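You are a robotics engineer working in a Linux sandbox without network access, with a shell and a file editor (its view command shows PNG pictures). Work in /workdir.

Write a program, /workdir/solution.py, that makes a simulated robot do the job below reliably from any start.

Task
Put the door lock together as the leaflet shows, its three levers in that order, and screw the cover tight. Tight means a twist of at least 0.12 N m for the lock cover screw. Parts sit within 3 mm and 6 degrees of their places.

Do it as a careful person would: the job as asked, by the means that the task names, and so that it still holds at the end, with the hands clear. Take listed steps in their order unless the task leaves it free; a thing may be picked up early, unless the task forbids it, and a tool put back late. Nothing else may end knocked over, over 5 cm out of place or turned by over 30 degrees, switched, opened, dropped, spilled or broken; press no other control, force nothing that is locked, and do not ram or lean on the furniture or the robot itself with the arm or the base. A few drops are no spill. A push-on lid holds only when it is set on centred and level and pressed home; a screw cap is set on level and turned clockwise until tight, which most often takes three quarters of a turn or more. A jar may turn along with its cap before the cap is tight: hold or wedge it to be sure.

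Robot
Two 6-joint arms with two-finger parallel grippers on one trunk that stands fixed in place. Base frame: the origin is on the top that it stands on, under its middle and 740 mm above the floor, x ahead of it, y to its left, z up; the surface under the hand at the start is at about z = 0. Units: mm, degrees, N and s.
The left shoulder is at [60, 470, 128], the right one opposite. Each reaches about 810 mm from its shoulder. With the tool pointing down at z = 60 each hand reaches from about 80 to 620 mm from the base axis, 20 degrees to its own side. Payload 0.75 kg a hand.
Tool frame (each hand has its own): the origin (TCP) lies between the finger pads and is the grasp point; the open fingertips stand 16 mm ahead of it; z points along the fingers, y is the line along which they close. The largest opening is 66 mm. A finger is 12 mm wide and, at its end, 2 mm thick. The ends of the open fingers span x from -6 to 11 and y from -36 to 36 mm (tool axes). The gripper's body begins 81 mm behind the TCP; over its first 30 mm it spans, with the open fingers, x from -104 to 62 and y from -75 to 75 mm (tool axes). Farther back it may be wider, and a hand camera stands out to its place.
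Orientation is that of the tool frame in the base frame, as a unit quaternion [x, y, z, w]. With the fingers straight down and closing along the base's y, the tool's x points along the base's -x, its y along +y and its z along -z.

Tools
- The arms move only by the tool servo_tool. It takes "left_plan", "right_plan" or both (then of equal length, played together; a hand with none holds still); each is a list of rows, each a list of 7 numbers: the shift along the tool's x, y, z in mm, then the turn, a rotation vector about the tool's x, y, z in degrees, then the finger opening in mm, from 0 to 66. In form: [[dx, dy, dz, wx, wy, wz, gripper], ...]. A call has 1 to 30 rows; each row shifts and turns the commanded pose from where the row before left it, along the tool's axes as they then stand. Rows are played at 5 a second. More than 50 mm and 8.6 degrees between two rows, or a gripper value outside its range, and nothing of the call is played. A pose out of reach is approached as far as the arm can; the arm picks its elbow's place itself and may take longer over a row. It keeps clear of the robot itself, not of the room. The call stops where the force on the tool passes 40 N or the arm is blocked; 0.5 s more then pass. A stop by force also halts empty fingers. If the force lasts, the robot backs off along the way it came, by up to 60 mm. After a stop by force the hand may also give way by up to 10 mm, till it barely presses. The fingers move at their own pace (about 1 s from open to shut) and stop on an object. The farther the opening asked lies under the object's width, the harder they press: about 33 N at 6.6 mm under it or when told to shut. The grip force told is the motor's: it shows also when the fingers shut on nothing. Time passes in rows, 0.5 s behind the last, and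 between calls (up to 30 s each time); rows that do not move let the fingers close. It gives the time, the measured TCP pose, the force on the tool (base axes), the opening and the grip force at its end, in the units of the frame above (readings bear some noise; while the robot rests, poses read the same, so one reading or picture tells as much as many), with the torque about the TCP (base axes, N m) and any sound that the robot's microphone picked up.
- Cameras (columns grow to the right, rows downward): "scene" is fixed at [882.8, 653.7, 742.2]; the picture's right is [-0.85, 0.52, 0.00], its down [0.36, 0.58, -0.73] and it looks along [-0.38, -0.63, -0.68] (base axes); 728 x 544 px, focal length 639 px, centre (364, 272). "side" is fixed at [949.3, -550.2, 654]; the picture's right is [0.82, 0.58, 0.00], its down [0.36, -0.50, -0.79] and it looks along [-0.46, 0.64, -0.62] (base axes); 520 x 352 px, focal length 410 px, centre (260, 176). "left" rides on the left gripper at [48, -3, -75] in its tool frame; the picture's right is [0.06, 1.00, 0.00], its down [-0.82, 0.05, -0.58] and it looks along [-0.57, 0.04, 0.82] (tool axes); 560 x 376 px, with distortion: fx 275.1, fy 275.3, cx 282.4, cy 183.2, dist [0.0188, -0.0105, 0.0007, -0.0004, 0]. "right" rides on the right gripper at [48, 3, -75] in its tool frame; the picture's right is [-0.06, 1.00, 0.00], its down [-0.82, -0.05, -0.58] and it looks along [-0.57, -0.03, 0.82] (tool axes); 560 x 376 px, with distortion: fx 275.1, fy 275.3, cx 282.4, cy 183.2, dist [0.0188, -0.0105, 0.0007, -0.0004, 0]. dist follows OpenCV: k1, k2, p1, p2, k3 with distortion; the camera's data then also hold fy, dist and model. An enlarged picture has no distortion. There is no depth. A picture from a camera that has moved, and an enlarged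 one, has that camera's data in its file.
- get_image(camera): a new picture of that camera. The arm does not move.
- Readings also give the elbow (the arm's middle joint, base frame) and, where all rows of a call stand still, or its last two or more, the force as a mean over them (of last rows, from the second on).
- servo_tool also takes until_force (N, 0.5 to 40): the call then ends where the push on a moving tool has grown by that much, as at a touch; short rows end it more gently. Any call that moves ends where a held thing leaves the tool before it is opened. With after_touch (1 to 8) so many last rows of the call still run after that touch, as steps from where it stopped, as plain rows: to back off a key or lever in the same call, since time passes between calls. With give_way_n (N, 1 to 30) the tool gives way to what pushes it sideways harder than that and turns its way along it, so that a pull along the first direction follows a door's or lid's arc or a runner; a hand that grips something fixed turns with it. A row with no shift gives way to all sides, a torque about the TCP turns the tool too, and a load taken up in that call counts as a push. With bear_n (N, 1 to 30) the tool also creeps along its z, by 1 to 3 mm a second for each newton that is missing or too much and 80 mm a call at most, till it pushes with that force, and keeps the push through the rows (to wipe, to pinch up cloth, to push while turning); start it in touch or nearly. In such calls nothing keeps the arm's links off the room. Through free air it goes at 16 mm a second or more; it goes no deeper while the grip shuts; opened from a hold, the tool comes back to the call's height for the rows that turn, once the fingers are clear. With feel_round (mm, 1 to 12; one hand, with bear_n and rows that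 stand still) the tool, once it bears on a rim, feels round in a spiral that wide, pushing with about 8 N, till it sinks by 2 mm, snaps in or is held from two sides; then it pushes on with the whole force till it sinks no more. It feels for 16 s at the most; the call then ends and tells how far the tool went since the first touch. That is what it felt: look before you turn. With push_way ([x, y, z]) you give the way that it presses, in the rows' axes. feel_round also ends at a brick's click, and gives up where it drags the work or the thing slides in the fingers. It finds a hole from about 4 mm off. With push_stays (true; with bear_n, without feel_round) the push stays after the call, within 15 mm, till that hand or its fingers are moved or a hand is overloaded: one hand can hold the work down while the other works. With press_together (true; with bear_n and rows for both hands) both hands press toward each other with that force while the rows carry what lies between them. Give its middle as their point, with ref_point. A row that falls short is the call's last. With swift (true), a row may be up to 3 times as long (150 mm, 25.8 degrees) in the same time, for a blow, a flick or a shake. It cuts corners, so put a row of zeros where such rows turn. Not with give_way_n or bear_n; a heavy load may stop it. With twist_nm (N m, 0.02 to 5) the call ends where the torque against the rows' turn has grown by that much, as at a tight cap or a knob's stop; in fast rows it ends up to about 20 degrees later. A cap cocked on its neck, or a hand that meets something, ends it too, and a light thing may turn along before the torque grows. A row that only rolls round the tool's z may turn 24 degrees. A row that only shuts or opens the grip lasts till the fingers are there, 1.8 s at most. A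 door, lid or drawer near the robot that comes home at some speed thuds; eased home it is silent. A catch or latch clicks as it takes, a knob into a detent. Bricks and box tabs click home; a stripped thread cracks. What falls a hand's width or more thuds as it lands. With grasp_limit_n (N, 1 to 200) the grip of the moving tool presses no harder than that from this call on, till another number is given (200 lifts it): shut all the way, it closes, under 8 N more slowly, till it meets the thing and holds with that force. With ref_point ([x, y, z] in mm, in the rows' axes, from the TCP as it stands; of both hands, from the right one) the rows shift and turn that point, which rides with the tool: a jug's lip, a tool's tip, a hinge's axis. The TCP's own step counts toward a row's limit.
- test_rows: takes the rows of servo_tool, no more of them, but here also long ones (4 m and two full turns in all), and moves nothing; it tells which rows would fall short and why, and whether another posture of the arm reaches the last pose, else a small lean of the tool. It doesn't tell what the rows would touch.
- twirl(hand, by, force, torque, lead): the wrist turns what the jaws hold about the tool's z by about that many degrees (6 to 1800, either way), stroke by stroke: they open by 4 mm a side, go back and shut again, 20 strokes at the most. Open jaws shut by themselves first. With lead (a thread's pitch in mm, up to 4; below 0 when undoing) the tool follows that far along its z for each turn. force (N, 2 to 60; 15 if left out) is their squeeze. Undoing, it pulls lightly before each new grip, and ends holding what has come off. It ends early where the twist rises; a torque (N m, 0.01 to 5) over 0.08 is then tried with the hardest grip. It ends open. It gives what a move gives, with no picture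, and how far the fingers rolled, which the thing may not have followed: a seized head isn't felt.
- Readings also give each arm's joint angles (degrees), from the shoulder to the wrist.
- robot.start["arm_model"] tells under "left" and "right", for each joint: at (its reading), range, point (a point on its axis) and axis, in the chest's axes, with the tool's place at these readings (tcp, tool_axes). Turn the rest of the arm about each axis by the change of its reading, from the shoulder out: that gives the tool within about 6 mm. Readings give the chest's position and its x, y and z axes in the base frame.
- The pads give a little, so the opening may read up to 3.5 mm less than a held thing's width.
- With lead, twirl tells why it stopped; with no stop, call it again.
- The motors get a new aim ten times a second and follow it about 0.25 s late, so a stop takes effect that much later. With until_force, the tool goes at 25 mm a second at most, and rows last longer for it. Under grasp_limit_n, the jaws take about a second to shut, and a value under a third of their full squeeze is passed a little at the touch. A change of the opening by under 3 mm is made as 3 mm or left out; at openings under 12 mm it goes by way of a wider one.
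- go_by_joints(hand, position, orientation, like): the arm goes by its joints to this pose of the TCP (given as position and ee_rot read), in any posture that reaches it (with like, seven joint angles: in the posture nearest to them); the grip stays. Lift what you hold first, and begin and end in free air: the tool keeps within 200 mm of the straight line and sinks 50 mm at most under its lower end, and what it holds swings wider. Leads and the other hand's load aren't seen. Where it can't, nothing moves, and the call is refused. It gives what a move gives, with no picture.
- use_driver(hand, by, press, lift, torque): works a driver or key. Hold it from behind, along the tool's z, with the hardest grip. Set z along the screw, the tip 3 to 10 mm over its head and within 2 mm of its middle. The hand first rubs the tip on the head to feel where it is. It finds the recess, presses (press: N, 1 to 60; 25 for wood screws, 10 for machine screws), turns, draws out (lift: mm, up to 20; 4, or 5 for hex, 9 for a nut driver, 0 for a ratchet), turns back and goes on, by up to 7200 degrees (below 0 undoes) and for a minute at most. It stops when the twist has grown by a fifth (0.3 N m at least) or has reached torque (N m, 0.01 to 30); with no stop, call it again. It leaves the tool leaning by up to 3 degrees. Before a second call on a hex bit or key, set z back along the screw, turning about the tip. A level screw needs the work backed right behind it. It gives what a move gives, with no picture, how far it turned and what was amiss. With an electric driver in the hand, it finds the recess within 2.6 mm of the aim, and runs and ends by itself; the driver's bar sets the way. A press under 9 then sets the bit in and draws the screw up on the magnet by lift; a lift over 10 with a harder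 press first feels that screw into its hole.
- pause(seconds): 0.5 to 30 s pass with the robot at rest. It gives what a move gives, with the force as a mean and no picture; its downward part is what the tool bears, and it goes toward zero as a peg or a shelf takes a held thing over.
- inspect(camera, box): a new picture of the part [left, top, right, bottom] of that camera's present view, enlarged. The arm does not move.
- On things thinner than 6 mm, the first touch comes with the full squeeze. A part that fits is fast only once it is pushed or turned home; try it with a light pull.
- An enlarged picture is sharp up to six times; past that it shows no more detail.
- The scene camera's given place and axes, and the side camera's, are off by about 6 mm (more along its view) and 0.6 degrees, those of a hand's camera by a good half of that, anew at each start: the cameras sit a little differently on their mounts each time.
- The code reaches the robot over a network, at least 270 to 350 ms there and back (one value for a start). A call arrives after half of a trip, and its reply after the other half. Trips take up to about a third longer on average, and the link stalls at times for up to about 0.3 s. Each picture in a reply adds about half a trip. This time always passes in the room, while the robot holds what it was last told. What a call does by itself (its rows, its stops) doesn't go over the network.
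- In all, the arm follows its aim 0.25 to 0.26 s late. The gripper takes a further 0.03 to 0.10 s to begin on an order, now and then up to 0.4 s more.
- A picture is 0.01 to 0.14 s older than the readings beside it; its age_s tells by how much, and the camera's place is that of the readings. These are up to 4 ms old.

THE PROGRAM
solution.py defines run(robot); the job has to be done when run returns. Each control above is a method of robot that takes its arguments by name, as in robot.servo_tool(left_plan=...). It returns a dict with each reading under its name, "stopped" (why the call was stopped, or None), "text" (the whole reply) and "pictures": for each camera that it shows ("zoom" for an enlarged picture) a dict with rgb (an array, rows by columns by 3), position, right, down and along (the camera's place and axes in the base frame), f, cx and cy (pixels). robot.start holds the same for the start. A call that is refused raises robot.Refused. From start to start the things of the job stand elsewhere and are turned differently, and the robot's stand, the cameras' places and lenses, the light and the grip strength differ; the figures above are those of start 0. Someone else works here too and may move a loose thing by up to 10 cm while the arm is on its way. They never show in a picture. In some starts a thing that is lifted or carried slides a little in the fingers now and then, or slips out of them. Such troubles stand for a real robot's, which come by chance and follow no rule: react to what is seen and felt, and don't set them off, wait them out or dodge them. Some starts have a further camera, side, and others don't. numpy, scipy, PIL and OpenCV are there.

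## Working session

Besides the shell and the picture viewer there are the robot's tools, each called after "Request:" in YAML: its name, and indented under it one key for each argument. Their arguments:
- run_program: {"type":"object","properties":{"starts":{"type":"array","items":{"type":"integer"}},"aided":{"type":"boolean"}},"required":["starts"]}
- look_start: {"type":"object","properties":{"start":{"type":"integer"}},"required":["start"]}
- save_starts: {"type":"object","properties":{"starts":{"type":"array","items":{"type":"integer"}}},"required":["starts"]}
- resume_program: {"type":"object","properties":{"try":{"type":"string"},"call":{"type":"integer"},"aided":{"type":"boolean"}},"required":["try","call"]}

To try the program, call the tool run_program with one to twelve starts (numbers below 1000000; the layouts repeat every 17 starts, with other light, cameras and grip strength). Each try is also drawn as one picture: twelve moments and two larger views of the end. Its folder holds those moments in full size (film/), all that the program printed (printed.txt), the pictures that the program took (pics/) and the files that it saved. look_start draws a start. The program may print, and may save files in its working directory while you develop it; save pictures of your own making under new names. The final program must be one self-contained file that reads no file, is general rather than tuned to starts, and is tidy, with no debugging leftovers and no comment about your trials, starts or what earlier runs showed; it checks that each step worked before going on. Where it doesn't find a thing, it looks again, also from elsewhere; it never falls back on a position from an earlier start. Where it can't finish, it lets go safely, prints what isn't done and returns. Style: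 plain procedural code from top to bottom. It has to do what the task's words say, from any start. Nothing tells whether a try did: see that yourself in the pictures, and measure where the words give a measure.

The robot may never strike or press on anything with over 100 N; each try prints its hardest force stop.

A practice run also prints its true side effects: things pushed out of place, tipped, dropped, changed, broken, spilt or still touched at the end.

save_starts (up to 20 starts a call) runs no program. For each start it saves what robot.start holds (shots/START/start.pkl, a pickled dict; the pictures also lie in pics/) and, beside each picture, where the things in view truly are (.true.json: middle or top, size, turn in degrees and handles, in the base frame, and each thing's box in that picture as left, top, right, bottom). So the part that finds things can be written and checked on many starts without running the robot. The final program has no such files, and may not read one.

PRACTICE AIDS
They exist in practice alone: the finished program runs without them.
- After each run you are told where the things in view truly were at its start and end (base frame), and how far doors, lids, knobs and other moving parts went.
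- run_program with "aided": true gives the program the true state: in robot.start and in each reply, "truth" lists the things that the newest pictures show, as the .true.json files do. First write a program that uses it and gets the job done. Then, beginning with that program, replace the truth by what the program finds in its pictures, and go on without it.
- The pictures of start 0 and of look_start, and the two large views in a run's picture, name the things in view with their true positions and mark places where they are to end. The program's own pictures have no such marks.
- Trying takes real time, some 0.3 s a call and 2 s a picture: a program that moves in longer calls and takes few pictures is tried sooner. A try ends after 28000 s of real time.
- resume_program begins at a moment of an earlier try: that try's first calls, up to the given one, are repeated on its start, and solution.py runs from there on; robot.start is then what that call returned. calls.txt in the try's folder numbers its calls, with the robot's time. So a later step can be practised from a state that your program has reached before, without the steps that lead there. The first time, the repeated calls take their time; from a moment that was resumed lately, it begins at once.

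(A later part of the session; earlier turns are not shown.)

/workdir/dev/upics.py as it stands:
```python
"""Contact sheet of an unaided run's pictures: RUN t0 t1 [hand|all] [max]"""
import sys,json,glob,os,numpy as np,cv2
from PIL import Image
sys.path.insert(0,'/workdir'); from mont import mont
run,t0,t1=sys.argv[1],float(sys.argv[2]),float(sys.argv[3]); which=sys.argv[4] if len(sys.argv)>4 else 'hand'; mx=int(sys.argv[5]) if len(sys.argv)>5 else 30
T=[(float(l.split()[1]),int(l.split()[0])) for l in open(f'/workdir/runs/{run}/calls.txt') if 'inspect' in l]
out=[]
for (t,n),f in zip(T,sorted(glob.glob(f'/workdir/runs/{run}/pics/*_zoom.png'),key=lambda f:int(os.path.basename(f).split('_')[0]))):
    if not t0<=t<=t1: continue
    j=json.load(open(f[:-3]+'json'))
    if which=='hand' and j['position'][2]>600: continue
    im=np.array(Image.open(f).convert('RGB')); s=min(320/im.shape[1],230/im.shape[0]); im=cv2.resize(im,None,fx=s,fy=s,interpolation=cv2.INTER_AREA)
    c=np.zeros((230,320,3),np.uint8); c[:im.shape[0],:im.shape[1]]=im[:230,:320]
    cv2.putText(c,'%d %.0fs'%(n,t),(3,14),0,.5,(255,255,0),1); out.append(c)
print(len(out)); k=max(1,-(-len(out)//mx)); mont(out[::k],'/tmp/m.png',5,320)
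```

View /tmp/m.png

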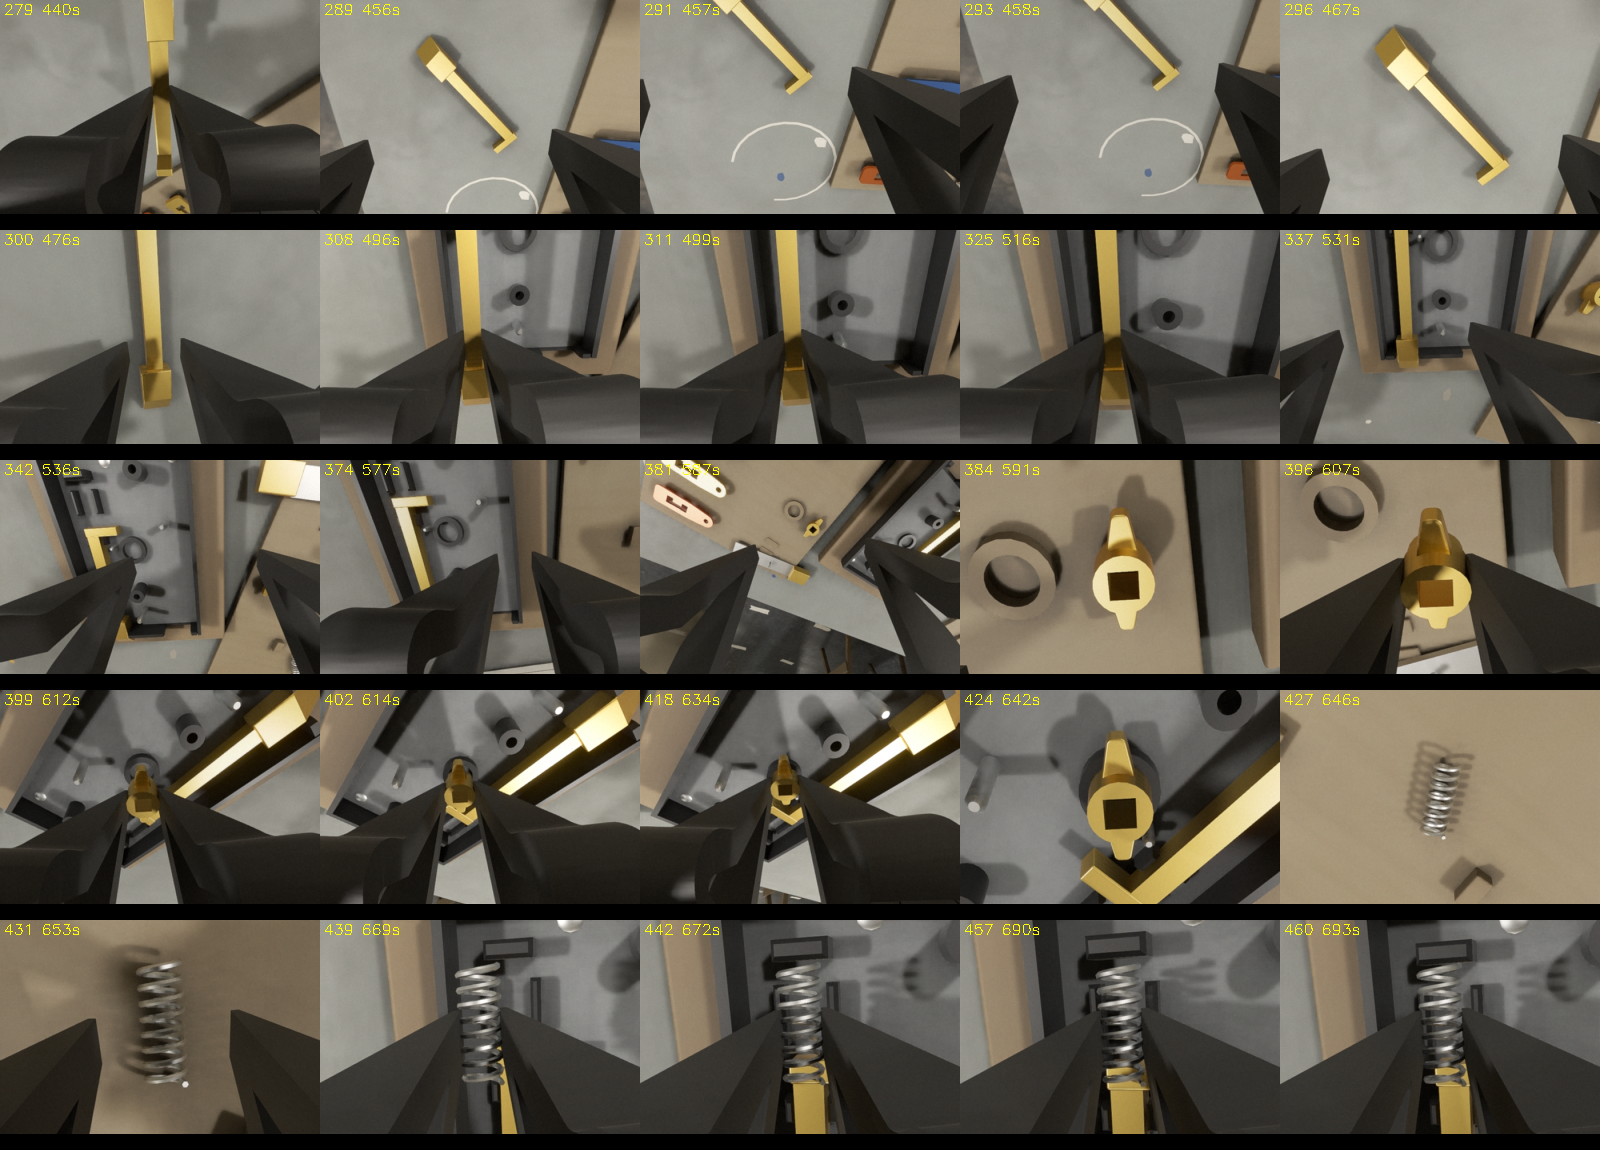

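```bash
cd /workdir && python dev/upics.py 039_start8503 528 590 all 25 && cp /tmp/m.png /tmp/m1.png; python dev/upics.py 039_start34006 130 560 hand 35; cat src/86_case.py
```

```text
22
51
# ---------------------------------------------------------------- bringing the case within a hand's reach


def carried(cells, points):
    """For each (x, y, yaw) of the case, where these points of its plan, given as complex numbers, come to lie."""
    return cells[:, :1] + 1j * cells[:, 1:2] + points * np.exp(1j * np.radians(cells[:, 2:]))


def span_costs(hand, cells, tips, costs):
    """For each (x, y, yaw) of the case, the least cost of having the hand at any of these poses in the case's frame."""
    wrists, order = wrist_of(tips), np.argsort(costs)
    order = order[np.unique((wrists[order] / 18).round(), axis=0, return_index=True)[1]]
    toward = (complex(*shoulder[hand][:2, 3]) - cells[:, 0] - 1j * cells[:, 1]) * np.exp(-1j * np.radians(cells[:, 2]))
    spans = cdist(np.column_stack([toward.real, toward.imag, np.full(len(cells), shoulder[hand][2, 3])]), wrists[order])
    return (costs[order] + np.interp(spans, (550, 570, 583, 592, 598, 700), (0, 0.3, 1, 2.2, 8, 60))).min(1)


def work_costs(hand, names, cells):
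    """For each (x, y, yaw) of the case, the cost of fitting these parts with this hand."""
    total = np.zeros(len(cells))
    for name in names:
        seats = carried(cells, complex(*SEATS[name][:2, 3]))
        total += brushing(hand, np.column_stack([seats.real, seats.imag, np.full(len(cells), 270)]))
        if not seated(name):
            k, tips, costs = seatable(name)
            poses, _, extra = GRIPS[name]
            picks = np.minimum(effort(hand, place(name) @ poses), 3) if name in state else 0 * extra
            total += span_costs(hand, cells, tips, costs + extra[k] + picks[k] + slant(tips))
        if name in SCREWS and hand == hand_for("driver"):
            leans = np.array([np.eye(4)] + [way @ ry(TILT) for way in around(rz, 30)])
            tips = SEATS[name] @ shift(0, 0, 14) @ leans @ HAFT
            total += 2 * span_costs(hand, cells, tips, np.r_[0, np.full(12, 1.5)])
    return total


def bench_room(cells):
    """For each (x, y, yaw) of the case, its gaps to each board, the leaflet, the loose things and those it hems in."""
    ends = np.array([95 + 70j, -95 + 70j, -95 - 70j, 95 - 70j])
    points = carried(cells, np.linspace(ends, np.roll(ends, 1), 14, endpoint=False).ravel())
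    others = {name for name in things() if not set(chain(name)) & {"case", *HANDS}}
    groups = [[name] for name in FURNITURE[1:]] + [SEATS, now["hemmed"]]
    return np.column_stack([gaps_on_bench(points, [corners_of(name) for name in others & set(group)]).min(1)
                            for group in groups])


def case_route(hand, names):
    """Poses that take the case, clear of the other things, to where the hand can fit these parts best."""
    T = place("case")
    steps = np.arange(-18, 19)
    axes = T[0, 3] + 10 * steps, T[1, 3] + 12 * steps, heading(T[:3, 0]) + 6 * steps
    grid = np.stack(np.meshgrid(*axes, indexing="ij"), -1)
    here = (18, 18, 18)
    gaps = bench_room(grid.reshape(-1, 3)).reshape(*grid.shape[:3], -1)
    crowding = (((18, 18, 32, 30) - gaps[..., :4]).clip(0) ** 2).sum(-1)
    hindrance = ((34, 70) - gaps[..., 3:]).max(-1).clip(0) ** 2
    allowed = (gaps >= np.minimum((-8, -8, 6, 6, 6), gaps[here])).all(-1) & (grid[..., 0] <= max(T[0, 3], 520))
    # The closed case is moved by its round boss, which cannot turn it, and only at need: a jolt turns the follower.
    toll = np.where(allowed & ((steps == 0) | (not closed())), crowding / 1200, np.inf)
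    moves = np.stack(np.meshgrid(*[(-1, 0, 1)] * 3, indexing="ij"), -1)
    fares = norm(moves * (0.04, 0.05, 0.12), axis=-1)
    costs = np.full(toll.shape, np.inf)
    costs[here] = 0
    for _ in range(36):
        costs = np.minimum(costs, ndimage.grey_erosion(costs, structure=-fares, mode="nearest") + toll)
    reached = np.isfinite(costs)
    totals = costs + (5 if closed() else 1.3) * (costs > 0) + hindrance / 100
    totals[reached] += work_costs(hand, names, grid[reached]) + (crowding[reached] - crowding[here]).clip(0) / 120
    route = [np.unravel_index(totals.argmin(), totals.shape)]
    line = unit(np.subtract(route[0], here))
    while route[-1] != here:
        # Of equal ways take the straightest: the case turns most easily while it slides.
        nearby = (route[-1] + moves.reshape(-1, 3)).clip(0, 36)
        prices = costs[tuple(nearby.T)] + fares.ravel() + 0.01 * norm(np.cross(nearby - here, line), axis=1)
        route.append(tuple(nearby[np.where((nearby == route[-1]).all(1), np.inf, prices).argmin()]))
    return [shift(*grid[cell][:2], 0) @ rz(grid[cell][2]) for cell in route[-2::-1]]


def slide_case(step, pivot):
    """Take it that the case went along with this step of a point on it."""
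    state["case"] = shift(*pivot[:2] + step[:2], 0) @ rz(step[5]) @ shift(*-pivot[:2], 0) @ state["case"]
    degrees = 2 + 0.3 * abs(step[5]) + 0.1 * norm(step[:3])
    slip = np.r_[np.radians(np.cross(UP, state["case"][:3, 3] - pivot)), UP] * degrees
    loosen("case", np.outer(slip, slip) + np.diag([2.0, 2.0, 0, 0, 0, 0]))


def case_grip(hand, handle, route):
    """The best grip for leading the case along the route."""
    T = place("case")
    grips = inv(T) @ place(handle) @ GRIPS[handle][0]
    step = gap(T, route[min(5, len(route) - 1)])
    spin, arms = 65 * np.radians(step[5]), grips[:, :3, 3] @ T[:3, :3].T
    twist = np.abs(65 * spin - np.cross(arms, step[:3])[:, 2]) / np.hypot(norm(step[:2]), spin)
    efforts = np.array([effort(hand, pose @ grips) for pose in route[:14]])
    return best_grip(hand, handle, GRIPS[handle], 2 * efforts.clip(0, 6).mean(0) + efforts[:4].max(0) / 4 + twist / 20)


def drag_case(hand, handle, grip, route):
    """Lead the case along as much of the route as one grip allows."""
    reach_for(hand, handle, grip)
    grasp(hand, handle, grip)
    hold, unloaded, stuck = inv(place("case")) @ place(handle) @ grip["pose"], bias[hand], 0
    try:
        while route and stuck < 4:
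            T, start = place("case"), tip(hand)
            left = np.array([norm(gap(T, pose) * (1, 1, 0, 0, 0, 1.5)) for pose in route])
            route = route[left.argmin():]
            stuck = 0 if left.argmin() else stuck + 1
            if len(route) == 1 and left.min() < 6:
                break
            goal = route[min(2 + stuck // 2, len(route) - 1)] @ inv(T) @ start
            twist = wrap(gap(start, goal)[5] + heading(start[:2, 1]) - heading((T @ hold)[:2, 1]))
            # More twist would prise the jaws open, and their snapping back would shake the parts.
            goal = frame((rz(np.clip(twist, -8, 8)) @ T @ hold)[:3, :3], np.r_[goal[:2, 3], (T @ hold)[2, 3]])
            if effort(hand, goal) == np.inf or room(gripper(width_of(hand)), goal, surroundings(*PARTS, "case")) < 3:
                break
            doubt[hand] = 3 * SCATTER ** 2
            glide(hand, goal, 8)
            slide_case(gap(start, tip(hand)), start[:3, 3])
            if not any(look_at(camera, "case", 0.45) for camera in fixed_cameras() + [hand]):
                break
    finally:
        bias[hand] = unloaded
        if now["reading"]["stopped"]:
            lose_track(hand)
        let_go(hand, grip["opening"])
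        loosen("case", (1.5, 1.5, 0, 0, 0, 1.5))
    insist(hand, "case", 0.42, adrift("case", 3, 3))


def bring_case(hand, names):
    """Move the case, by a wall or by the cover's boss, until the hand can fit these things with ease."""
    handle = "cover" if seated("cover") else "case"
    for _ in range(6):
        start, route = place("case"), case_route(hand, names)
        if not route:
            return
        grips = {mover: case_grip(mover, handle, route) for mover in HANDS}
        mover = min(HANDS, key=lambda mover: grips[mover]["cost"] + 2 * (mover != hand))
        if grips[mover]["cost"] == np.inf:
            return
        make_way_for(mover)
        drag_case(mover, handle, grips[mover], route)
        for camera in fixed_cameras():
            look_at_furniture(camera, place("case")[:3, 3], 140)
        if near(start, place("case"), 4, 3):
            return
```

View /tmp/m1.png

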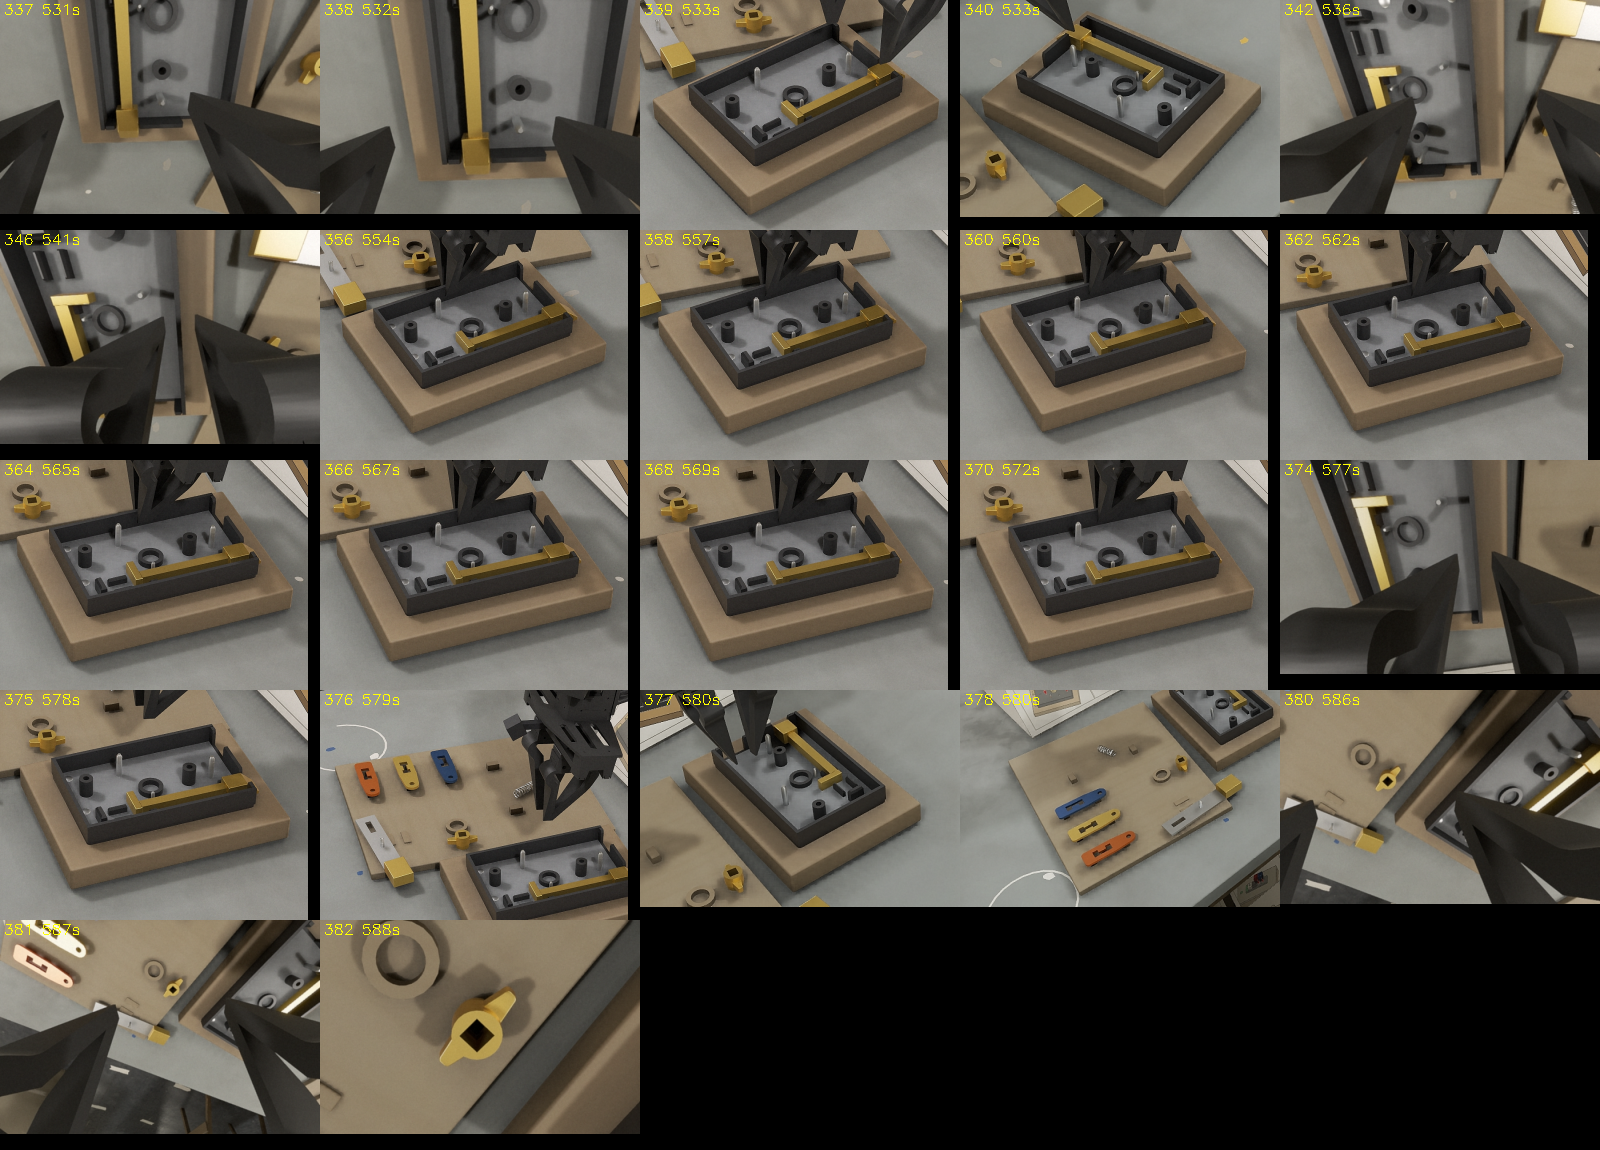

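View /tmp/m.png

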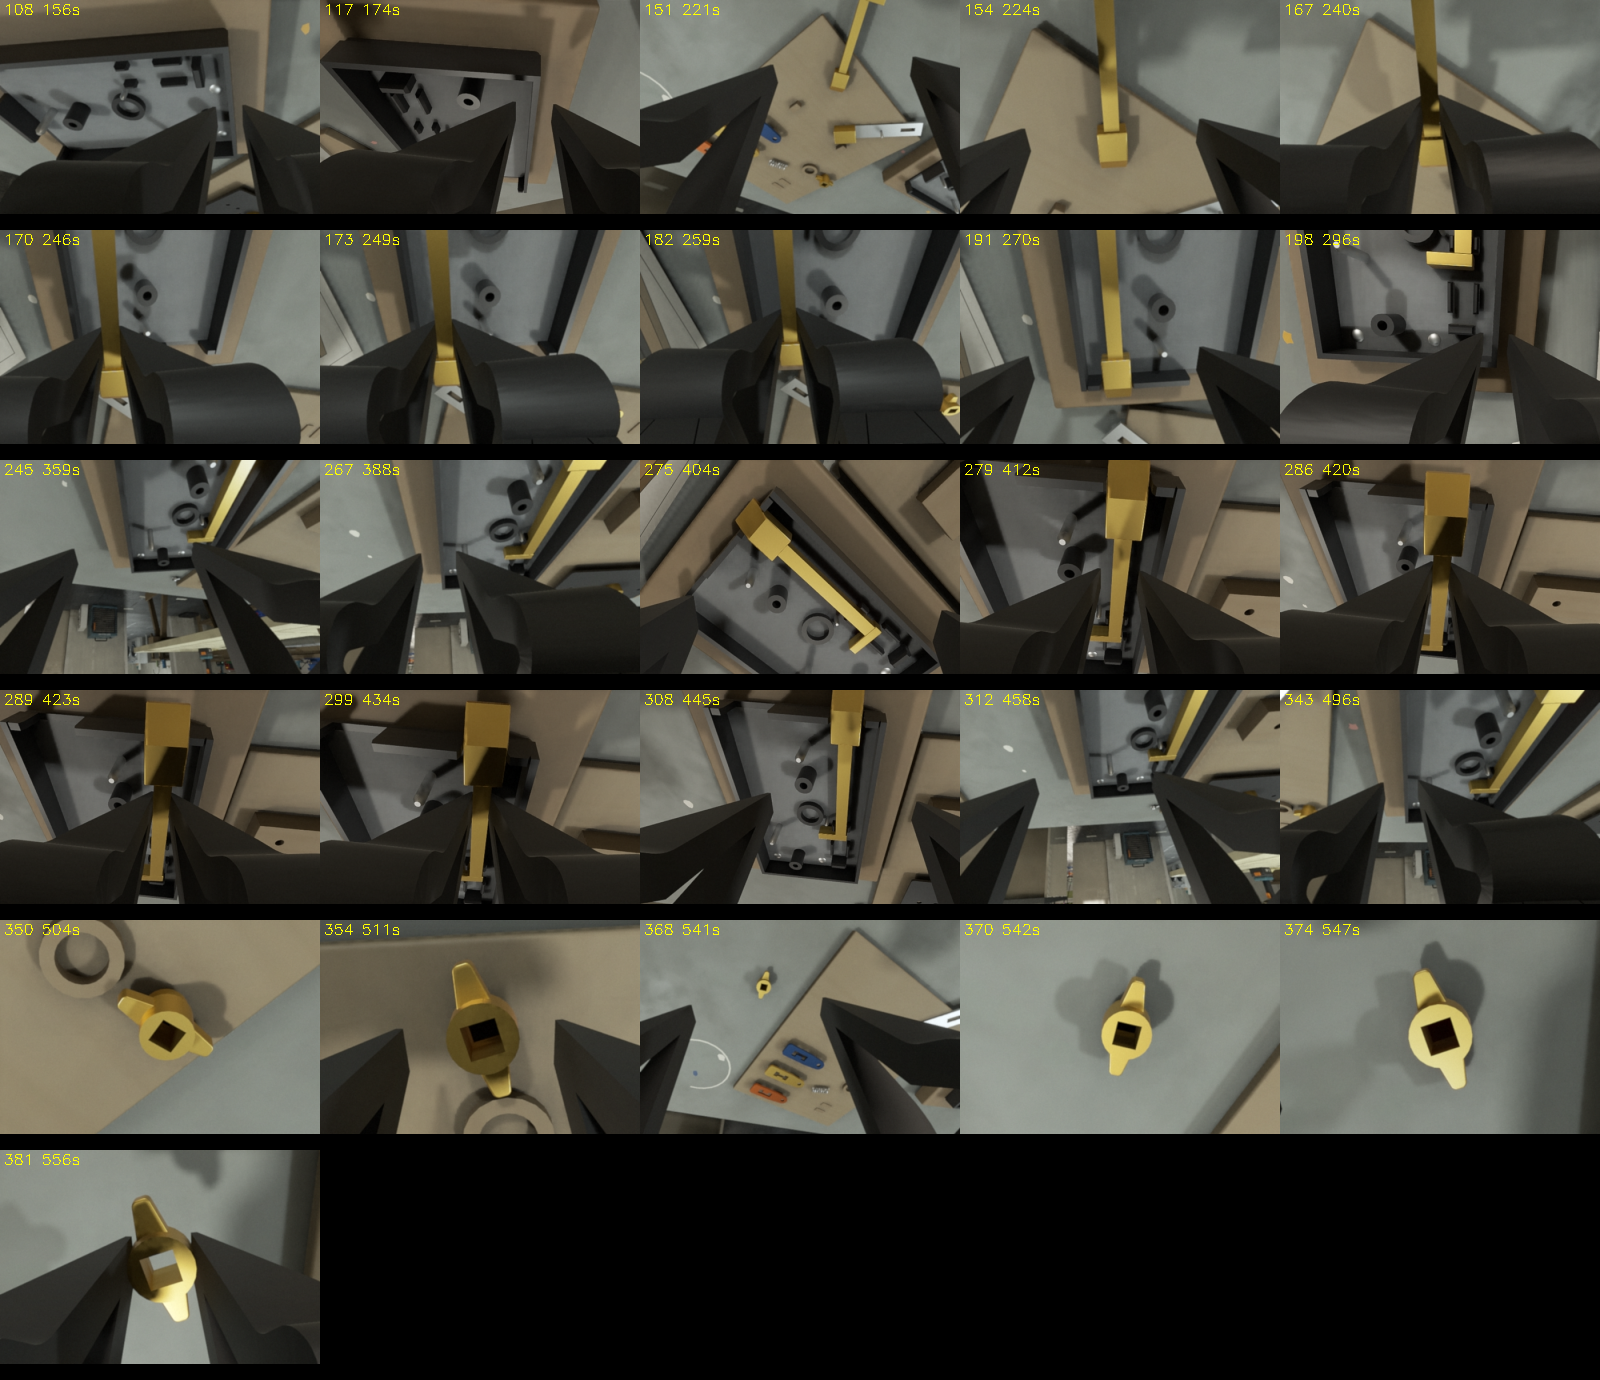

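```bash
cd /workdir && for d in runs/03[567]_start*; do echo -n "$(basename $d): "; grep -E '==== |DRAG ' $d/log.txt | awk '{if($2=="===="){printf " %s",$3} else printf "d"}'; echo; done; cat src/78_locate.py src/70_look.py
```

```text
035_start188:  0 1d 2 3 4 5 6 7 8ddd 9 10 11 12 END
035_start193:  0 1dd 2 3 4 5 6 7 8ddd 9 10 11 12 END
035_start194:  0 1dd 2 3d 4d 5 6 7 8d 9 10dddd 11dd 12 END
035_start195:  0 1d 2 3 4 5 6 7 8d 9 10 11 12 END
035_start196:  0 1d 2 3 4 5 6 7 8d 9 10 11 12 END
035_start197:  0 1d 2 3 4 5 6 7 8dd 9 10dddddddddddddddddddddddddddddd END
035_start198:  0 1d 2 3 4 5 6 7 8d 9dd 10d 11 12 END
035_start199:  0 1d 2 3 4 5 6 7 8d 9 10 11 12 END
035_start200:  0 1d 2 3 4 5 6 7 8d 9 10 11 12 END
035_start201:  0 1dd 2 3 4 5 6 7 8d 9 10 11 12 END
035_start202:  0 1d 2 3 4 5 6 7 8d 9d END
035_start203:  0 1d 2 3 4 5 6 7 8d 9 10 11 12 END
036_start204:  0 1d 2 3 4 5 6 7 8d 9 10 11 12 END
036_start205:  0 1d 2 3 4 5 6 7 8dd 9 10 11 12 END
036_start206:  0 1d 2 3 4 5 6 7 8d 9 10 11 12 END
036_start207:  0 1d 2 3 4d 5 6 7 8d 9 10 11 12 END
036_start208:  0 1d 2 3 4d 5 6 7 8ddd 9 10 11 12 END
036_start209:  0 1d 2d 3 4 5 6 7 8d 9 10 11 12 END
036_start210:  0 1dd 2 3 4 5 6 7 8d 9 10 11 12 END
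036_start211:  0 1dd 2 3 4 5 6 7 8dd 9 10 11 12 END
036_start214:  0 1ddddddddddddddddd END
036_start215:  0 1dd 2 3 4 5 6 7 8d 9 10 11 12 END
036_start217:  0 1d 2 3 4 5 6 7 8ddd 9 10 11 12 END
036_start219:  0 1d 2 3 4 5 6 7 8dd 9d 10 11 12 END
037_start221:  0 1d 2 3 4d 5 6 7 8dd 9 10 11 12 END
037_start222:  0 1dd 2 3 4 5 6 7 8dddd 9 10 11 12 END
037_start223:  0 1d 2 3 4 5 6 7 8d 9 10 11 12 END
037_start224:  0 1dd 2 3 4 5 6 7 8d 9 10 11 12 END
037_start225:  0 1d 2 3 4d 5 6 7 8dd 9 10 11 12 END
037_start226:  0 1d 2d 3d 4d 5 6 7 8d 9 10 11 12 END
037_start227:  0 1dd 2 3 4 5 6 7 8ddddd 9 10 11 12 END
037_start228:  0 1d 2 3 4 5 6 7 8dd 9 10 11 12 END
037_start229:  0 1d 2 3 4 5 6 7 8d 9 10 11 12 END
037_start230:  0 1d 2 3 4 5 6 7 8d 9 10 11 12 END
037_start231:  0 1dd 2 3 4 5 6 7 8dd 9 10 11 12 END
037_start232:  0 1dd 2 3 4 5 6 7 8dd 9 10 11 12 END
# ---------------------------------------------------------------- looking until a thing is found


def look_over(point, distance=230, lean=0, hand=None):
    """Bring a hand's camera, the nearer one's if none is named, over a point."""
    hand = hand or nearer_hand(point)
    make_way_for(hand)
    travel(hand, lookout(hand, point, distance, lean), None if load_of(hand) else 66)
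    return hand


def look_at_furniture(camera, point, reach):
    """See anew the boards and the case, which slide easily, where they come within reach of a point."""
    for name in FURNITURE[:3]:
        if name in state and depth_in(MODELS[name]["solids"][:1], apply(inv(place(name)), (*point[:2], 5))) > -reach:
            any(look_at(camera, name, LIKELY[name], adrift(name, *astray)) for astray in ((4, 2), (25, 8)))


def find_in_seat(name, camera, point):
    """Whether a thing that was lost near its seat is in it, or lies askew in it."""
    base = BASES.get(name)
    if base not in state or norm((place(base) @ SEATS[name])[:2, 3] - point[:2]) > 40:
        return False
    for sunk in (0, 2.4, 4.8) if name in SCREWS else (0,):
        believe(name, shift(0, 0, -sunk) @ SEATS[name], (1, 1, 1, 3, 3, 3), on=base)
        view = look_at(camera, name, 0.45 if name == "driver" else 0.6)
        if view and (name not in LEVERS or painted(name, place(name), view) > 0.62) and (judge(name) or name in PLAY):
            return True
    forget(name)
    return False


def find_from_close_by(name, point, reach, lean=0):
    """Look for a thing around a point with the camera of a hand."""
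    try:
        hand = look_over(np.r_[point[:2], 15], 330 if name in FURNITURE else 230, lean)
    except Trouble:
        return False
    if name not in FURNITURE:
        look_at_furniture(hand, point, 60)
    return find_in_seat(name, hand, point) or find_with(name, hand, point, reach)


def comb(name, zones):
    return any(find_from_close_by(name, zone + (x, y, 0), 110) for zone in zones for x in (-70, 80) for y in (-85, 85))


def locate(name):
    """Find a thing that is unknown or was missed: around its last place, then all over, from afar and close by."""
    if name in state and name not in now["missed"]:
        return
    last, zones = now["missed"].pop(name, None), zones_for(name)
    if name not in FURNITURE:
        forget(name)
    if last is not None:
        if any(find_from_close_by(name, last, 125, lean) for lean in (0, 40)):
            return
        now["mistaken"].setdefault(name, []).append(last)
    for hand in HANDS:
        park(hand)
    if not find_from_afar(name, zones if last is None else [last] + zones) and not comb(name, zones):
        now["missed"][name], now["mistaken"][name] = zones[0] if last is None else last, []
        raise Trouble("the %s is nowhere to be seen" % name)


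def examine(hand, name):
    """See a thing from close by and, unless it is in its seat, whether it rather lies another way up or round."""
    view = insist(hand, name, 0.45, adrift(name, 5, 4))
    if judge(name):
        return
    T, middle, firm = place(name), shift(*MIDDLES[name]), np.diag(1.0 / first_spread(name, True) ** 2)
    twins = [T @ middle @ flip(180) @ inv(middle) for flip in (rx, ry, rz)]
    twins = [shift(0, 0, corners_of(name)[:, 2].min() - corners_of(name, twin)[:, 2].min()) @ twin for twin in twins]
    score, rivals = rated(name, view, T, 0.3, firm)[0], [rated(name, view, twin, 1.5, firm) for twin in twins]
    if score < 0.72:
        rivals += [search(name, view, apply(T, MIDDLES[name]), attitudes) for attitudes in ATTITUDES[name]]
    best = max(rivals, key=lambda item: item[0])
    if best[0] > max(score + 0.03, 0.55):
        enter(name, view, *best[1:])


def face_leaflet(hand):
    """Look for the leaflet, which no arm may pass before it is known, with a hand's camera turned toward the robot."""
    travel(hand, shift(345, 170 * np.sign(shoulder[hand][1, 3]), 260) @ rz(180) @ DOWN)
    found = find_with("leaflet", hand, zones_for("leaflet")[0], 190)
    park(hand)
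    return found


def survey():
    """Calibrate the hands' cameras and learn where everything lies; what stays hidden is sought again in its turn."""
    for hand in HANDS:
        park(hand)
        calibrate_fingers(hand)
    for name in FURNITURE:
        if name not in state:
            find_from_afar(name, zones_for(name))
    if "leaflet" not in state:
        any(map(face_leaflet, HANDS))
    locate("tool board")
    believe("driver", SEATS["driver"], (1, 1, 1, 3, 3, 3), on="tool board")
    now["home"].add("driver")
    loose = ["cover", *LEVERS[::-1], "dead bolt", "latch", "follower", "spring", *SCREWS]
    for name in loose:
        if name not in state:
            find_from_afar(name, zones_for(name)[:2])
    locate("case")
    for hand, board in (("right", "parts board"), ("left", "tool board")):
        # A whole, clear view of the case tells by how much the arm's joints read wrong.
        any(look_at(look_over(place("case")[:3, 3] + 20 * UP, 250, lean, hand), "case", 0.48) for lean in (0, 25, 45))
        locate(board)
        look_at(look_over(place(board)[:3, 3] + 20 * UP), board, 0.36)
    for name in loose:
        if name in SCREWS and name in state:
            if not look_at(look_over(place(name)[:3, 3]), name, 0.55, adrift(name, 3, 10)):
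                forget(name)
        if name not in state:
            comb(name, zones_for(name)[:2])
    return True
# ---------------------------------------------------------------- looking


def width_of(hand):
    return round(max(now["reading"][hand + "_gripper_width"], 0) * 2) / 2


def lens(camera):
    """The camera's whole view, as believed, without a picture."""
    return dict(now["lenses"][camera], pose=place(camera + " camera"))


def zoom(camera, points, margin=0.0):
    """An enlarged picture that holds these points and margin mm around them."""
    full, points = lens(camera), np.reshape(points, (-1, 3))
    pixels = project(full, points).clip(0, full["size"])
    border = margin * scale_at(full, points.mean(0))
    half = np.clip(((np.ptp(pixels, axis=0) + 2 * border) / full["size"]).max(), 1 / 6, 1) * full["size"] / 2
    middle = np.clip((pixels.min(0) + pixels.max(0)) / 2, half, full["size"] - half)
    corners = [int(v) for v in np.r_[middle - half, middle + half].round()]
    view = view_of(now["robot"].inspect(camera=camera, box=corners)["pictures"]["zoom"])
    view["camera"] = camera
    view["tone"] -= now["cast"][camera]
    return refresh(view)


def refresh(view):
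    """Bring the view's pose, and the hands that may cover it, up to what is now believed."""
    view["pose"] = place(view["camera"] + " camera")
    view["blinds"] = [(silhouette(width_of(hand), hand == view["camera"]), inv(view["pose"]) @ tip(hand))
                      for hand in HANDS]
    return view


def corners_of(name, T=None):
    return apply(place(name) if T is None else T, MODELS[name]["corners"])


def radius_of(name):
    return norm(MODELS[name]["corners"], axis=1).max()


def things():
    return [name for name in MODELS if name in state]


def closed():
    return "cover" in now["home"]


def whole(name):
    """What has moved when this thing is not where it was."""
    return "case" if name == "cover" and closed() else name


def over(name, point):
    """Whether a point is over the plate of a board, the case or the cover."""
    return name in state and bool((np.abs(apply(inv(place(name)), point)[:2]) < MODELS[name]["boxes"][0][1][:2]).all())


def lift_of(name):
    """How far a thing's lowest corner is above the bench, a board or the closed case."""
    point, plates = apply(place(name), MIDDLES[name]), FURNITURE[:3] + ["cover"] * closed()
    tops = [place(plate)[2, 3] + MODELS[plate]["boxes"][0][1][2] for plate in plates if over(plate, point)]
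    return corners_of(name)[:, 2].min() - max(tops, default=0)


def neighbours(name, T=None):
    """The other things close enough to hide some of this one, were it at T with all that rides on it."""
    T = place(name) if T is None else T
    poses = {other: T @ state[other] if carrier[other] == name else place(other)
             for other in things() if other not in (name, "leaflet") and not (closed() and other in PARTS[:7])}
    return [(dict(MODELS[other], margin=0.5) if carrier[other] in HANDS else MODELS[other], pose)
            for other, pose in poses.items() if norm(pose[:2, 3] - T[:2, 3]) < radius_of(name) + radius_of(other) + 30]


def lay_flat(name):
    """A lever's tilt is hard to see, but one that is borne under its middle lies flat."""
    T = place(name)
    column = apply(T, MIDDLES[name]) * (1, 1, 0) + np.outer(np.arange(0, 48, 0.5), UP)
    filled = [depth_in(MODELS[board]["solids"], apply(inv(place(board)), column)) > -0.25
              for board in FURNITURE[1:3] if board in state]
    middle = column[np.flatnonzero(np.any(filled, axis=0)).max(initial=0)] + MIDDLES[name]
    flat = shift(*middle) @ swing(T[:3, 2], UP * np.sign(T[2, 2])) @ frame(T[:3, :3]) @ shift(*-MIDDLES[name])
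    if near(T, flat, 7, 16) and height_of(name, shift(0, 0, 1) @ flat) > -2:
        learn(lambda s: s[name], [name], flat, np.diag([0, 0, 1, 0.5, 0.5, 0]))


def accept(name, view, T, info):
    """Enter the pose at which a view shows a thing; one that is far from the belief has been moved."""
    camera, eye = view["camera"] + " camera", view["pose"]
    depth = np.r_[T[:3, 3] - eye[:3, 3], 0, 0, 0] * (0.004 + 0.25 / SIZES[name])
    flaws = np.outer(depth, depth) + inv(stiffness(0.06, max(0.15, 10 / SIZES[name])))
    flaws *= 400 if name == "leaflet" else 1
    info, step = np.linalg.solve(np.eye(6) + info @ flaws, info), gap(place(name), T)
    surprise = step @ np.linalg.solve(np.eye(6) + info @ spread_of(name, camera), info @ step)
    if surprise > 30:
        loosen(whole(name), adrift(whole(name), norm(step[:3]) + 0.3, norm(step[3:]) + 0.3))
        # Furniture stays level, so a tilt is the arm's error.
        if whole(name) in FURNITURE and view["camera"] in HANDS:
            loosen(view["camera"], np.repeat([0.3, 0, 0], 6) * norm(step[3:5]))
    learn(lambda s: eye @ inv(place(camera, s)) @ place(name, s), chain(name) + chain(camera), T, info)
    # A small thing's distance is hard to see, but a loose one rests on what is under it.
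    if SIZES[name] < 20 and view["camera"] in HANDS and carrier[name] is None and abs(lift_of(name)) < 3:
        learn(lambda s: s[name], [name], shift(0, 0, -lift_of(name)) @ state[name], np.diag([0, 0, 3, 0, 0, 0]))
    if name in LEVERS and view["camera"] in HANDS and carrier[name] is None and not over("case", T[:3, 3]):
        lay_flat(name)
    refresh(view)


def match(name, view, T, cov, others, guesses):
    """The best fit of a thing whose pose is known to this covariance: support, edge length, pose and information."""
    model, radius = MODELS[name], radius_of(name)
    prior = inv(4 * cov + inv(stiffness(0.5, 0.5)))
    sight = unit(T[:3, 3] - view["pose"][:3, 3])
    across, turning = np.trace(cov[:3, :3]) - sight @ cov[:3, :3] @ sight, np.sqrt(np.trace(cov[3:, 3:]))
    error = 2.5 * np.hypot(np.sqrt(max(across, 0)), np.radians(turning) * radius / 2)
    grain = float(np.clip(radius / 50, 0.35, 1.5))
    starts = [(T, float(np.clip(error / 2, grain / 2, 2 * grain)))]
    starts += [(pose, grain) for pose in guesses]
    if error > 3 * grain:
        starts.append((T, grain / 2))
        middle, stride = apply(T, model["points"].mean(0)), np.degrees(2.5 * grain / radius)
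        count = int(min(2.5 * np.sqrt(cov[5, 5]), 24) / stride + 0.5)
        reach = min(error, 45)
        poses = [nudged(T, np.r_[0, 0, 0, 0, 0, k * stride]) for k in range(-count, count + 1)]
        flat = flatten(view, middle, 1.3 * radius + reach, grain)
        starts += [(pose, 2 * grain) for _, pose in sweep(flat, name, poses, reach, keep=3)]
    fits = [fit_thing(name, pose, view, prior, spread, others, T) for pose, spread in starts]
    return max(fits, key=lambda item: item[0] + 0.02 * (item is fits[0]))


def observe(name, view, least=0.5, astray=np.zeros(6)):
    """Bring a thing's pose up to date from a view, allowing for it to be astray. Tells whether the view shows it."""
    name = "cover" if name == "case" and closed() and view["camera"] in HANDS else name
    cov = spread_of(name, view["camera"] + " camera") + np.diag(np.square(astray))
    in_seat = name in PLAY and carrier[name] == "case" and view["camera"] in HANDS and seat_error(name)[0] < 9
    guesses = [place("case") @ nearest_seat(name) @ way for way in PLAY[name]] if in_seat else []
    share, length, T, info = match(name, view, place(name), cov, neighbours(name), guesses)
    if share < least or length < max(min(120, 4 * SIZES[name]), min(20, 1.5 * SIZES[name]) * scale_at(view, T[:3, 3])):
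        return False
    accept(name, view, T, info)
    return True


def look_at(camera, name, least=0.5, astray=np.zeros(6)):
    """Observe a thing in a new picture; gives the view if it shows the thing."""
    margin = 4 + 2.5 * np.sqrt(np.trace(spread_of(name, camera + " camera")[:3, :3]) + astray[0] ** 2)
    view = zoom(camera, corners_of(name), min(margin, 50))
    return view if observe(name, view, least, astray) else None


def adrift(name, mm, degrees):
    """How far a thing may be astray; furniture stays level."""
    return np.repeat([mm, degrees], 3) * ((1, 1, 0, 0, 0, 1) if name in FURNITURE else 1)


def calibrate_fingers(hand):
    """Find where the hand's camera sits relative to its fingertips."""
    camera = hand + " camera"
    grid = itertools.product(range(-10, 11, 4), range(-10, 11, 4), range(-12, 13, 6))
    for width, starts, spread in ((66, grid, 2), (30, [(0, 0, 0)], 0.7)):
        set_fingers(hand, width, 5)
        model = fingers(width_of(hand))
        view = zoom(hand, apply(tip(hand), [(0, y, -8) for y in (-width / 2, width / 2)]), 19)
        view.update(pose=state[camera], blinds=[])
        fits = [fit(model, shift(*start), view, stiffness(6, 0.5), spread, anchor=np.eye(4)) for start in starts]
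        T, info = max(fits, key=lambda item: support(model, item[0], view, slack=2)[0])
        if support(model, T, view)[0] > 0.4:
            learn(lambda s: view["pose"] @ inv(s[camera]), [camera], T, info)
    set_fingers(hand, 66)
```

```bash
cd /workdir && cat src/82_pick.py; grep -n "hemmed" src/*.py; cat dev/ed.py; for r in 036 037; do python dev/yaws.py $r follower; done
```

```text
# ---------------------------------------------------------------- picking up and putting down


def backed(T, mm):
    """T moved up by mm, square to the line along which the fingers close."""
    return shift(*unit(UP - T[2, 1] * T[:3, 1]) * mm) @ T


def grip_room(name, at, pose, width, scene):
    """The cost of the fingers' want of room for this grip on a thing at a pose, and the opening to come with."""
    T, choices = at @ pose, []
    free = room(gripper(round(width)), T, scene, 2.5) if fits_between(name, pose, width) else 0
    for spare, cost in ((15, 0), (9, 0.4), (5, 1.2)) if free > 0.1 else ():
        model, beside = gripper(round(width + spare)), 4
        for mm in (4, 9, 18, 30, 45):
            beside = room(model, backed(T, mm), scene + [(MODELS[name], at, radius_of(name))], beside)
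        under = room(model, T, scene, free)
        choices.append((tightness(under) / 2 + tightness(beside, 4) + cost, round(width + spare)))
        if beside == 4 and under >= free - 0.2:
            break
    return min(choices, default=(np.inf, 66))


def best_grip(hand, name, grips, later, at=None):
    """The best of these grips on a thing, as it lies or were it at a pose; later is what each costs afterwards."""
    (poses, widths, extra), at = grips, place(name) if at is None else at
    costs, scene, best = extra + later + effort(hand, at @ poses), surroundings(name), dict(cost=np.inf)
    for k in np.argsort(costs):
        if costs[k] >= best["cost"]:
            break
        cost, width = grip_room(name, at, poses[k], widths[k], scene)
        if costs[k] + cost < best["cost"]:
            best = dict(cost=costs[k] + cost, pose=poses[k], width=widths[k], least=widths[k] - 4.5, opening=width)
    return best


def seat_costs(hand, name):
    """What it costs to bring a part to its seat, for each grip."""
    k, tips, costs = seatable(name)
    out = np.full(len(GRIPS[name][0]), np.inf)
    np.minimum.at(out, k, costs + effort(hand, place(BASES[name]) @ tips))
    return out


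def miss(name, why):
    now["missed"][name] = place(name)[:3, 3]
    raise Trouble("the %s %s" % (name, why))


def insist(camera, name, least, astray=np.zeros(6)):
    return look_at(camera, name, least, astray) or miss(whole(name), "is not where it was")


def reach_for(hand, name, grip):
    """Bring the open fingers to a grip, looking at the thing on the way down."""
    def pose():
        return place(name) @ grip["pose"]
    planned, model, scene = pose(), gripper(grip["opening"]), surroundings(name)
    roomy = [width for width in (36, 50, 66) if room(gripper(width), backed(planned, 45), scene) >= 12]
    wide = max([grip["opening"]] + roomy)
    if wide < 66:
        set_fingers(hand, wide)
    travel(hand, backed(planned, 45), wide)
    insist(hand, name, 0.42 if name in ("case", "cover") else 0.5, adrift(name, 3, 4))
    if not near(planned, pose(), 30, 12) or room(model, backed(pose(), 4), surroundings(name), 1) < 0:
        raise Trouble("the %s lies otherwise than it seemed" % name)
    glide(hand, backed(pose(), 16), 15, width=grip["opening"])
    settle(hand, backed(pose(), 14), 2.5, 4, 2)
    insist(hand, name, 0.42, adrift(name, 1.5, 2))
    glide(hand, backed(pose(), 3), 6)
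    under = apply(pose(), model["corners"])[:, 2].min() - corners_of(name)[:, 2].min() + lift_of(name)
    if name in LEVERS + SCREWS and abs(lift_of(name)) < 3 and under < 2.5:
        # A thin thing is taken with the fingertips resting on what it lies on.
        settle(hand, shift(0, 0, 2.5 - under) @ pose(), 1, 1, 1.2, 12)
        glide(hand, shift(0, 0, -1.5 - under) @ pose(), 2, free=False)
    else:
        settle(hand, pose(), 1.2, 0.7, 1.2, 12)


def grasp(hand, name, grip):
    """Shut the fingers on the thing."""
    if not grip["least"] < set_fingers(hand, 0, 3) < grip["width"] + 2.5:
        loosen(whole(name), adrift(whole(name), 3, 8))
        raise Trouble("the fingers did not get hold of the %s" % name)


def pick(hand, name, grip):
    """Take a thing, lift it and see that it came along."""
    reach_for(hand, name, grip)
    now["home"].discard(name)
    grasp(hand, name, grip)
    axis = place(name)[:3, 2]
    way = 55 * axis if name == "driver" and axis[2] > 0.9 else 35 * UP
    hand_over(name, hand)
    loosen(name, (0.8, 1.2, 0.8, 2, 2, 3))
    glide(hand, shift(*way) @ tip(hand), 8, free=False)
    check_load(hand, name)
    now["fumbles"][name] = 0
    now["hemmed"].discard(name)


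def check_load(hand, name):
    """See how the thing now lies in the fingers."""
    loosen(name, (0.3, 0.1, 0.3, 0.3, 1, 0.3))
    if width_of(hand) < 0.5 or not any(look_at(hand, name, 0.38, adrift(name, *astray))
                                       for astray in ((2, 4), (6, 14))):
        raise Trouble("the %s is not in the fingers as it should be" % name)


def let_go(hand, width, onto=None):
    """Open the fingers without a jerk and draw them up."""
    relax(hand)
    load = load_of(hand)
    if load:
        hand_over(load, onto)
        loosen(load, (0.8, 0.8, 1.5, 2, 2, 2))
    set_fingers(hand, min(width, 66), 3)
    start = tip(hand)
    play(hand, [readings_for(hand, backed(start, mm)) for mm in (4, 8, 13, 20, 30, 42)], free=False)
src/60_arm.py:34:               missed={}, mistaken={}, fumbles={}, hemmed=set(), home=set(), tight=set())
src/82_pick.py:99:    now["hemmed"].discard(name)
src/86_case.py:41:    groups = [[name] for name in FURNITURE[1:]] + [SEATS, now["hemmed"]]
src/90_run.py:25:    if beside and name not in now["hemmed"]:
src/90_run.py:27:        return now["hemmed"].add(name)
def sub(p,a,b):
    p='/workdir/'+p; s=open(p).read(); assert s.count(a)==1,(p,a,s.count(a)); open(p,'w').write(s.replace(a,b))
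def block(p,a,b,new):
    p='/workdir/'+p; s=open(p).read(); i=s.index(a); j=s.index(b,i+1) if b else len(s); open(p,'w').write(s[:i]+new+s[j:])
def fn(p,name,new):
    """Replace a top-level function."""
    import re
    p='/workdir/'+p; s=open(p).read(); i=s.index('def %s('%name); m=re.search(r'\n\n\n+(?=\S)',s[i:]); j=i+m.start() if m else len(s)
    if new.strip(): open(p,'w').write(s[:i]+new.strip('\n')+(s[j:] if m else '\n'))
    else: open(p,'w').write(s[:i]+(s[i+m.end():] if m else ''))
start204 279(s2,c-90):45 631(s8,c-140):47 641(s8,c-175):82 641(s8,c-175):88 644(s8,c179):-89 734(s8,c179):-85 892(s8,c179):46
start205 290(s2,c71):45 638(s8,c130):47
start206 483(s2,c2):46
start207 266(s2,c-5):46
start208 390(s2,c0):45 855(s8,c8):47 938(s8,c92):58 982(s8,c92):54 991(s8,c92):46
start209 274(s2,c92):46 818(s9,c94):44
start210 351(s2,c88):44 693(s8,c-176):46
start211 402(s2,c87):45 759(s8,c142):47
start214 
start215 343(s2,c1):46
start217 367(s2,c-8):46
start219 311(s2,c2):46
start221 306(s2,c-94):46 750(s8,c-138):48
start222 382(s2,c92):46 454(s3,c92):48
start223 317(s2,c0):45 700(s8,c27):47
start224 455(s2,c-13):45 870(s8,c7):43
start225 385(s2,c-1):44 820(s8,c9):46
start226 337(s2,c92):45
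start227 300(s2,c87):45 613(s8,c105):47
start228 323(s2,c92):45 660(s8,c108):47 683(s8,c143):45
start229 366(s2,c84):45
start230 326(s2,c174):45 1153(s10,c175):47
start231 351(s2,c7):46
start232 420(s2,c2):45 1393(s10,c84):42
```

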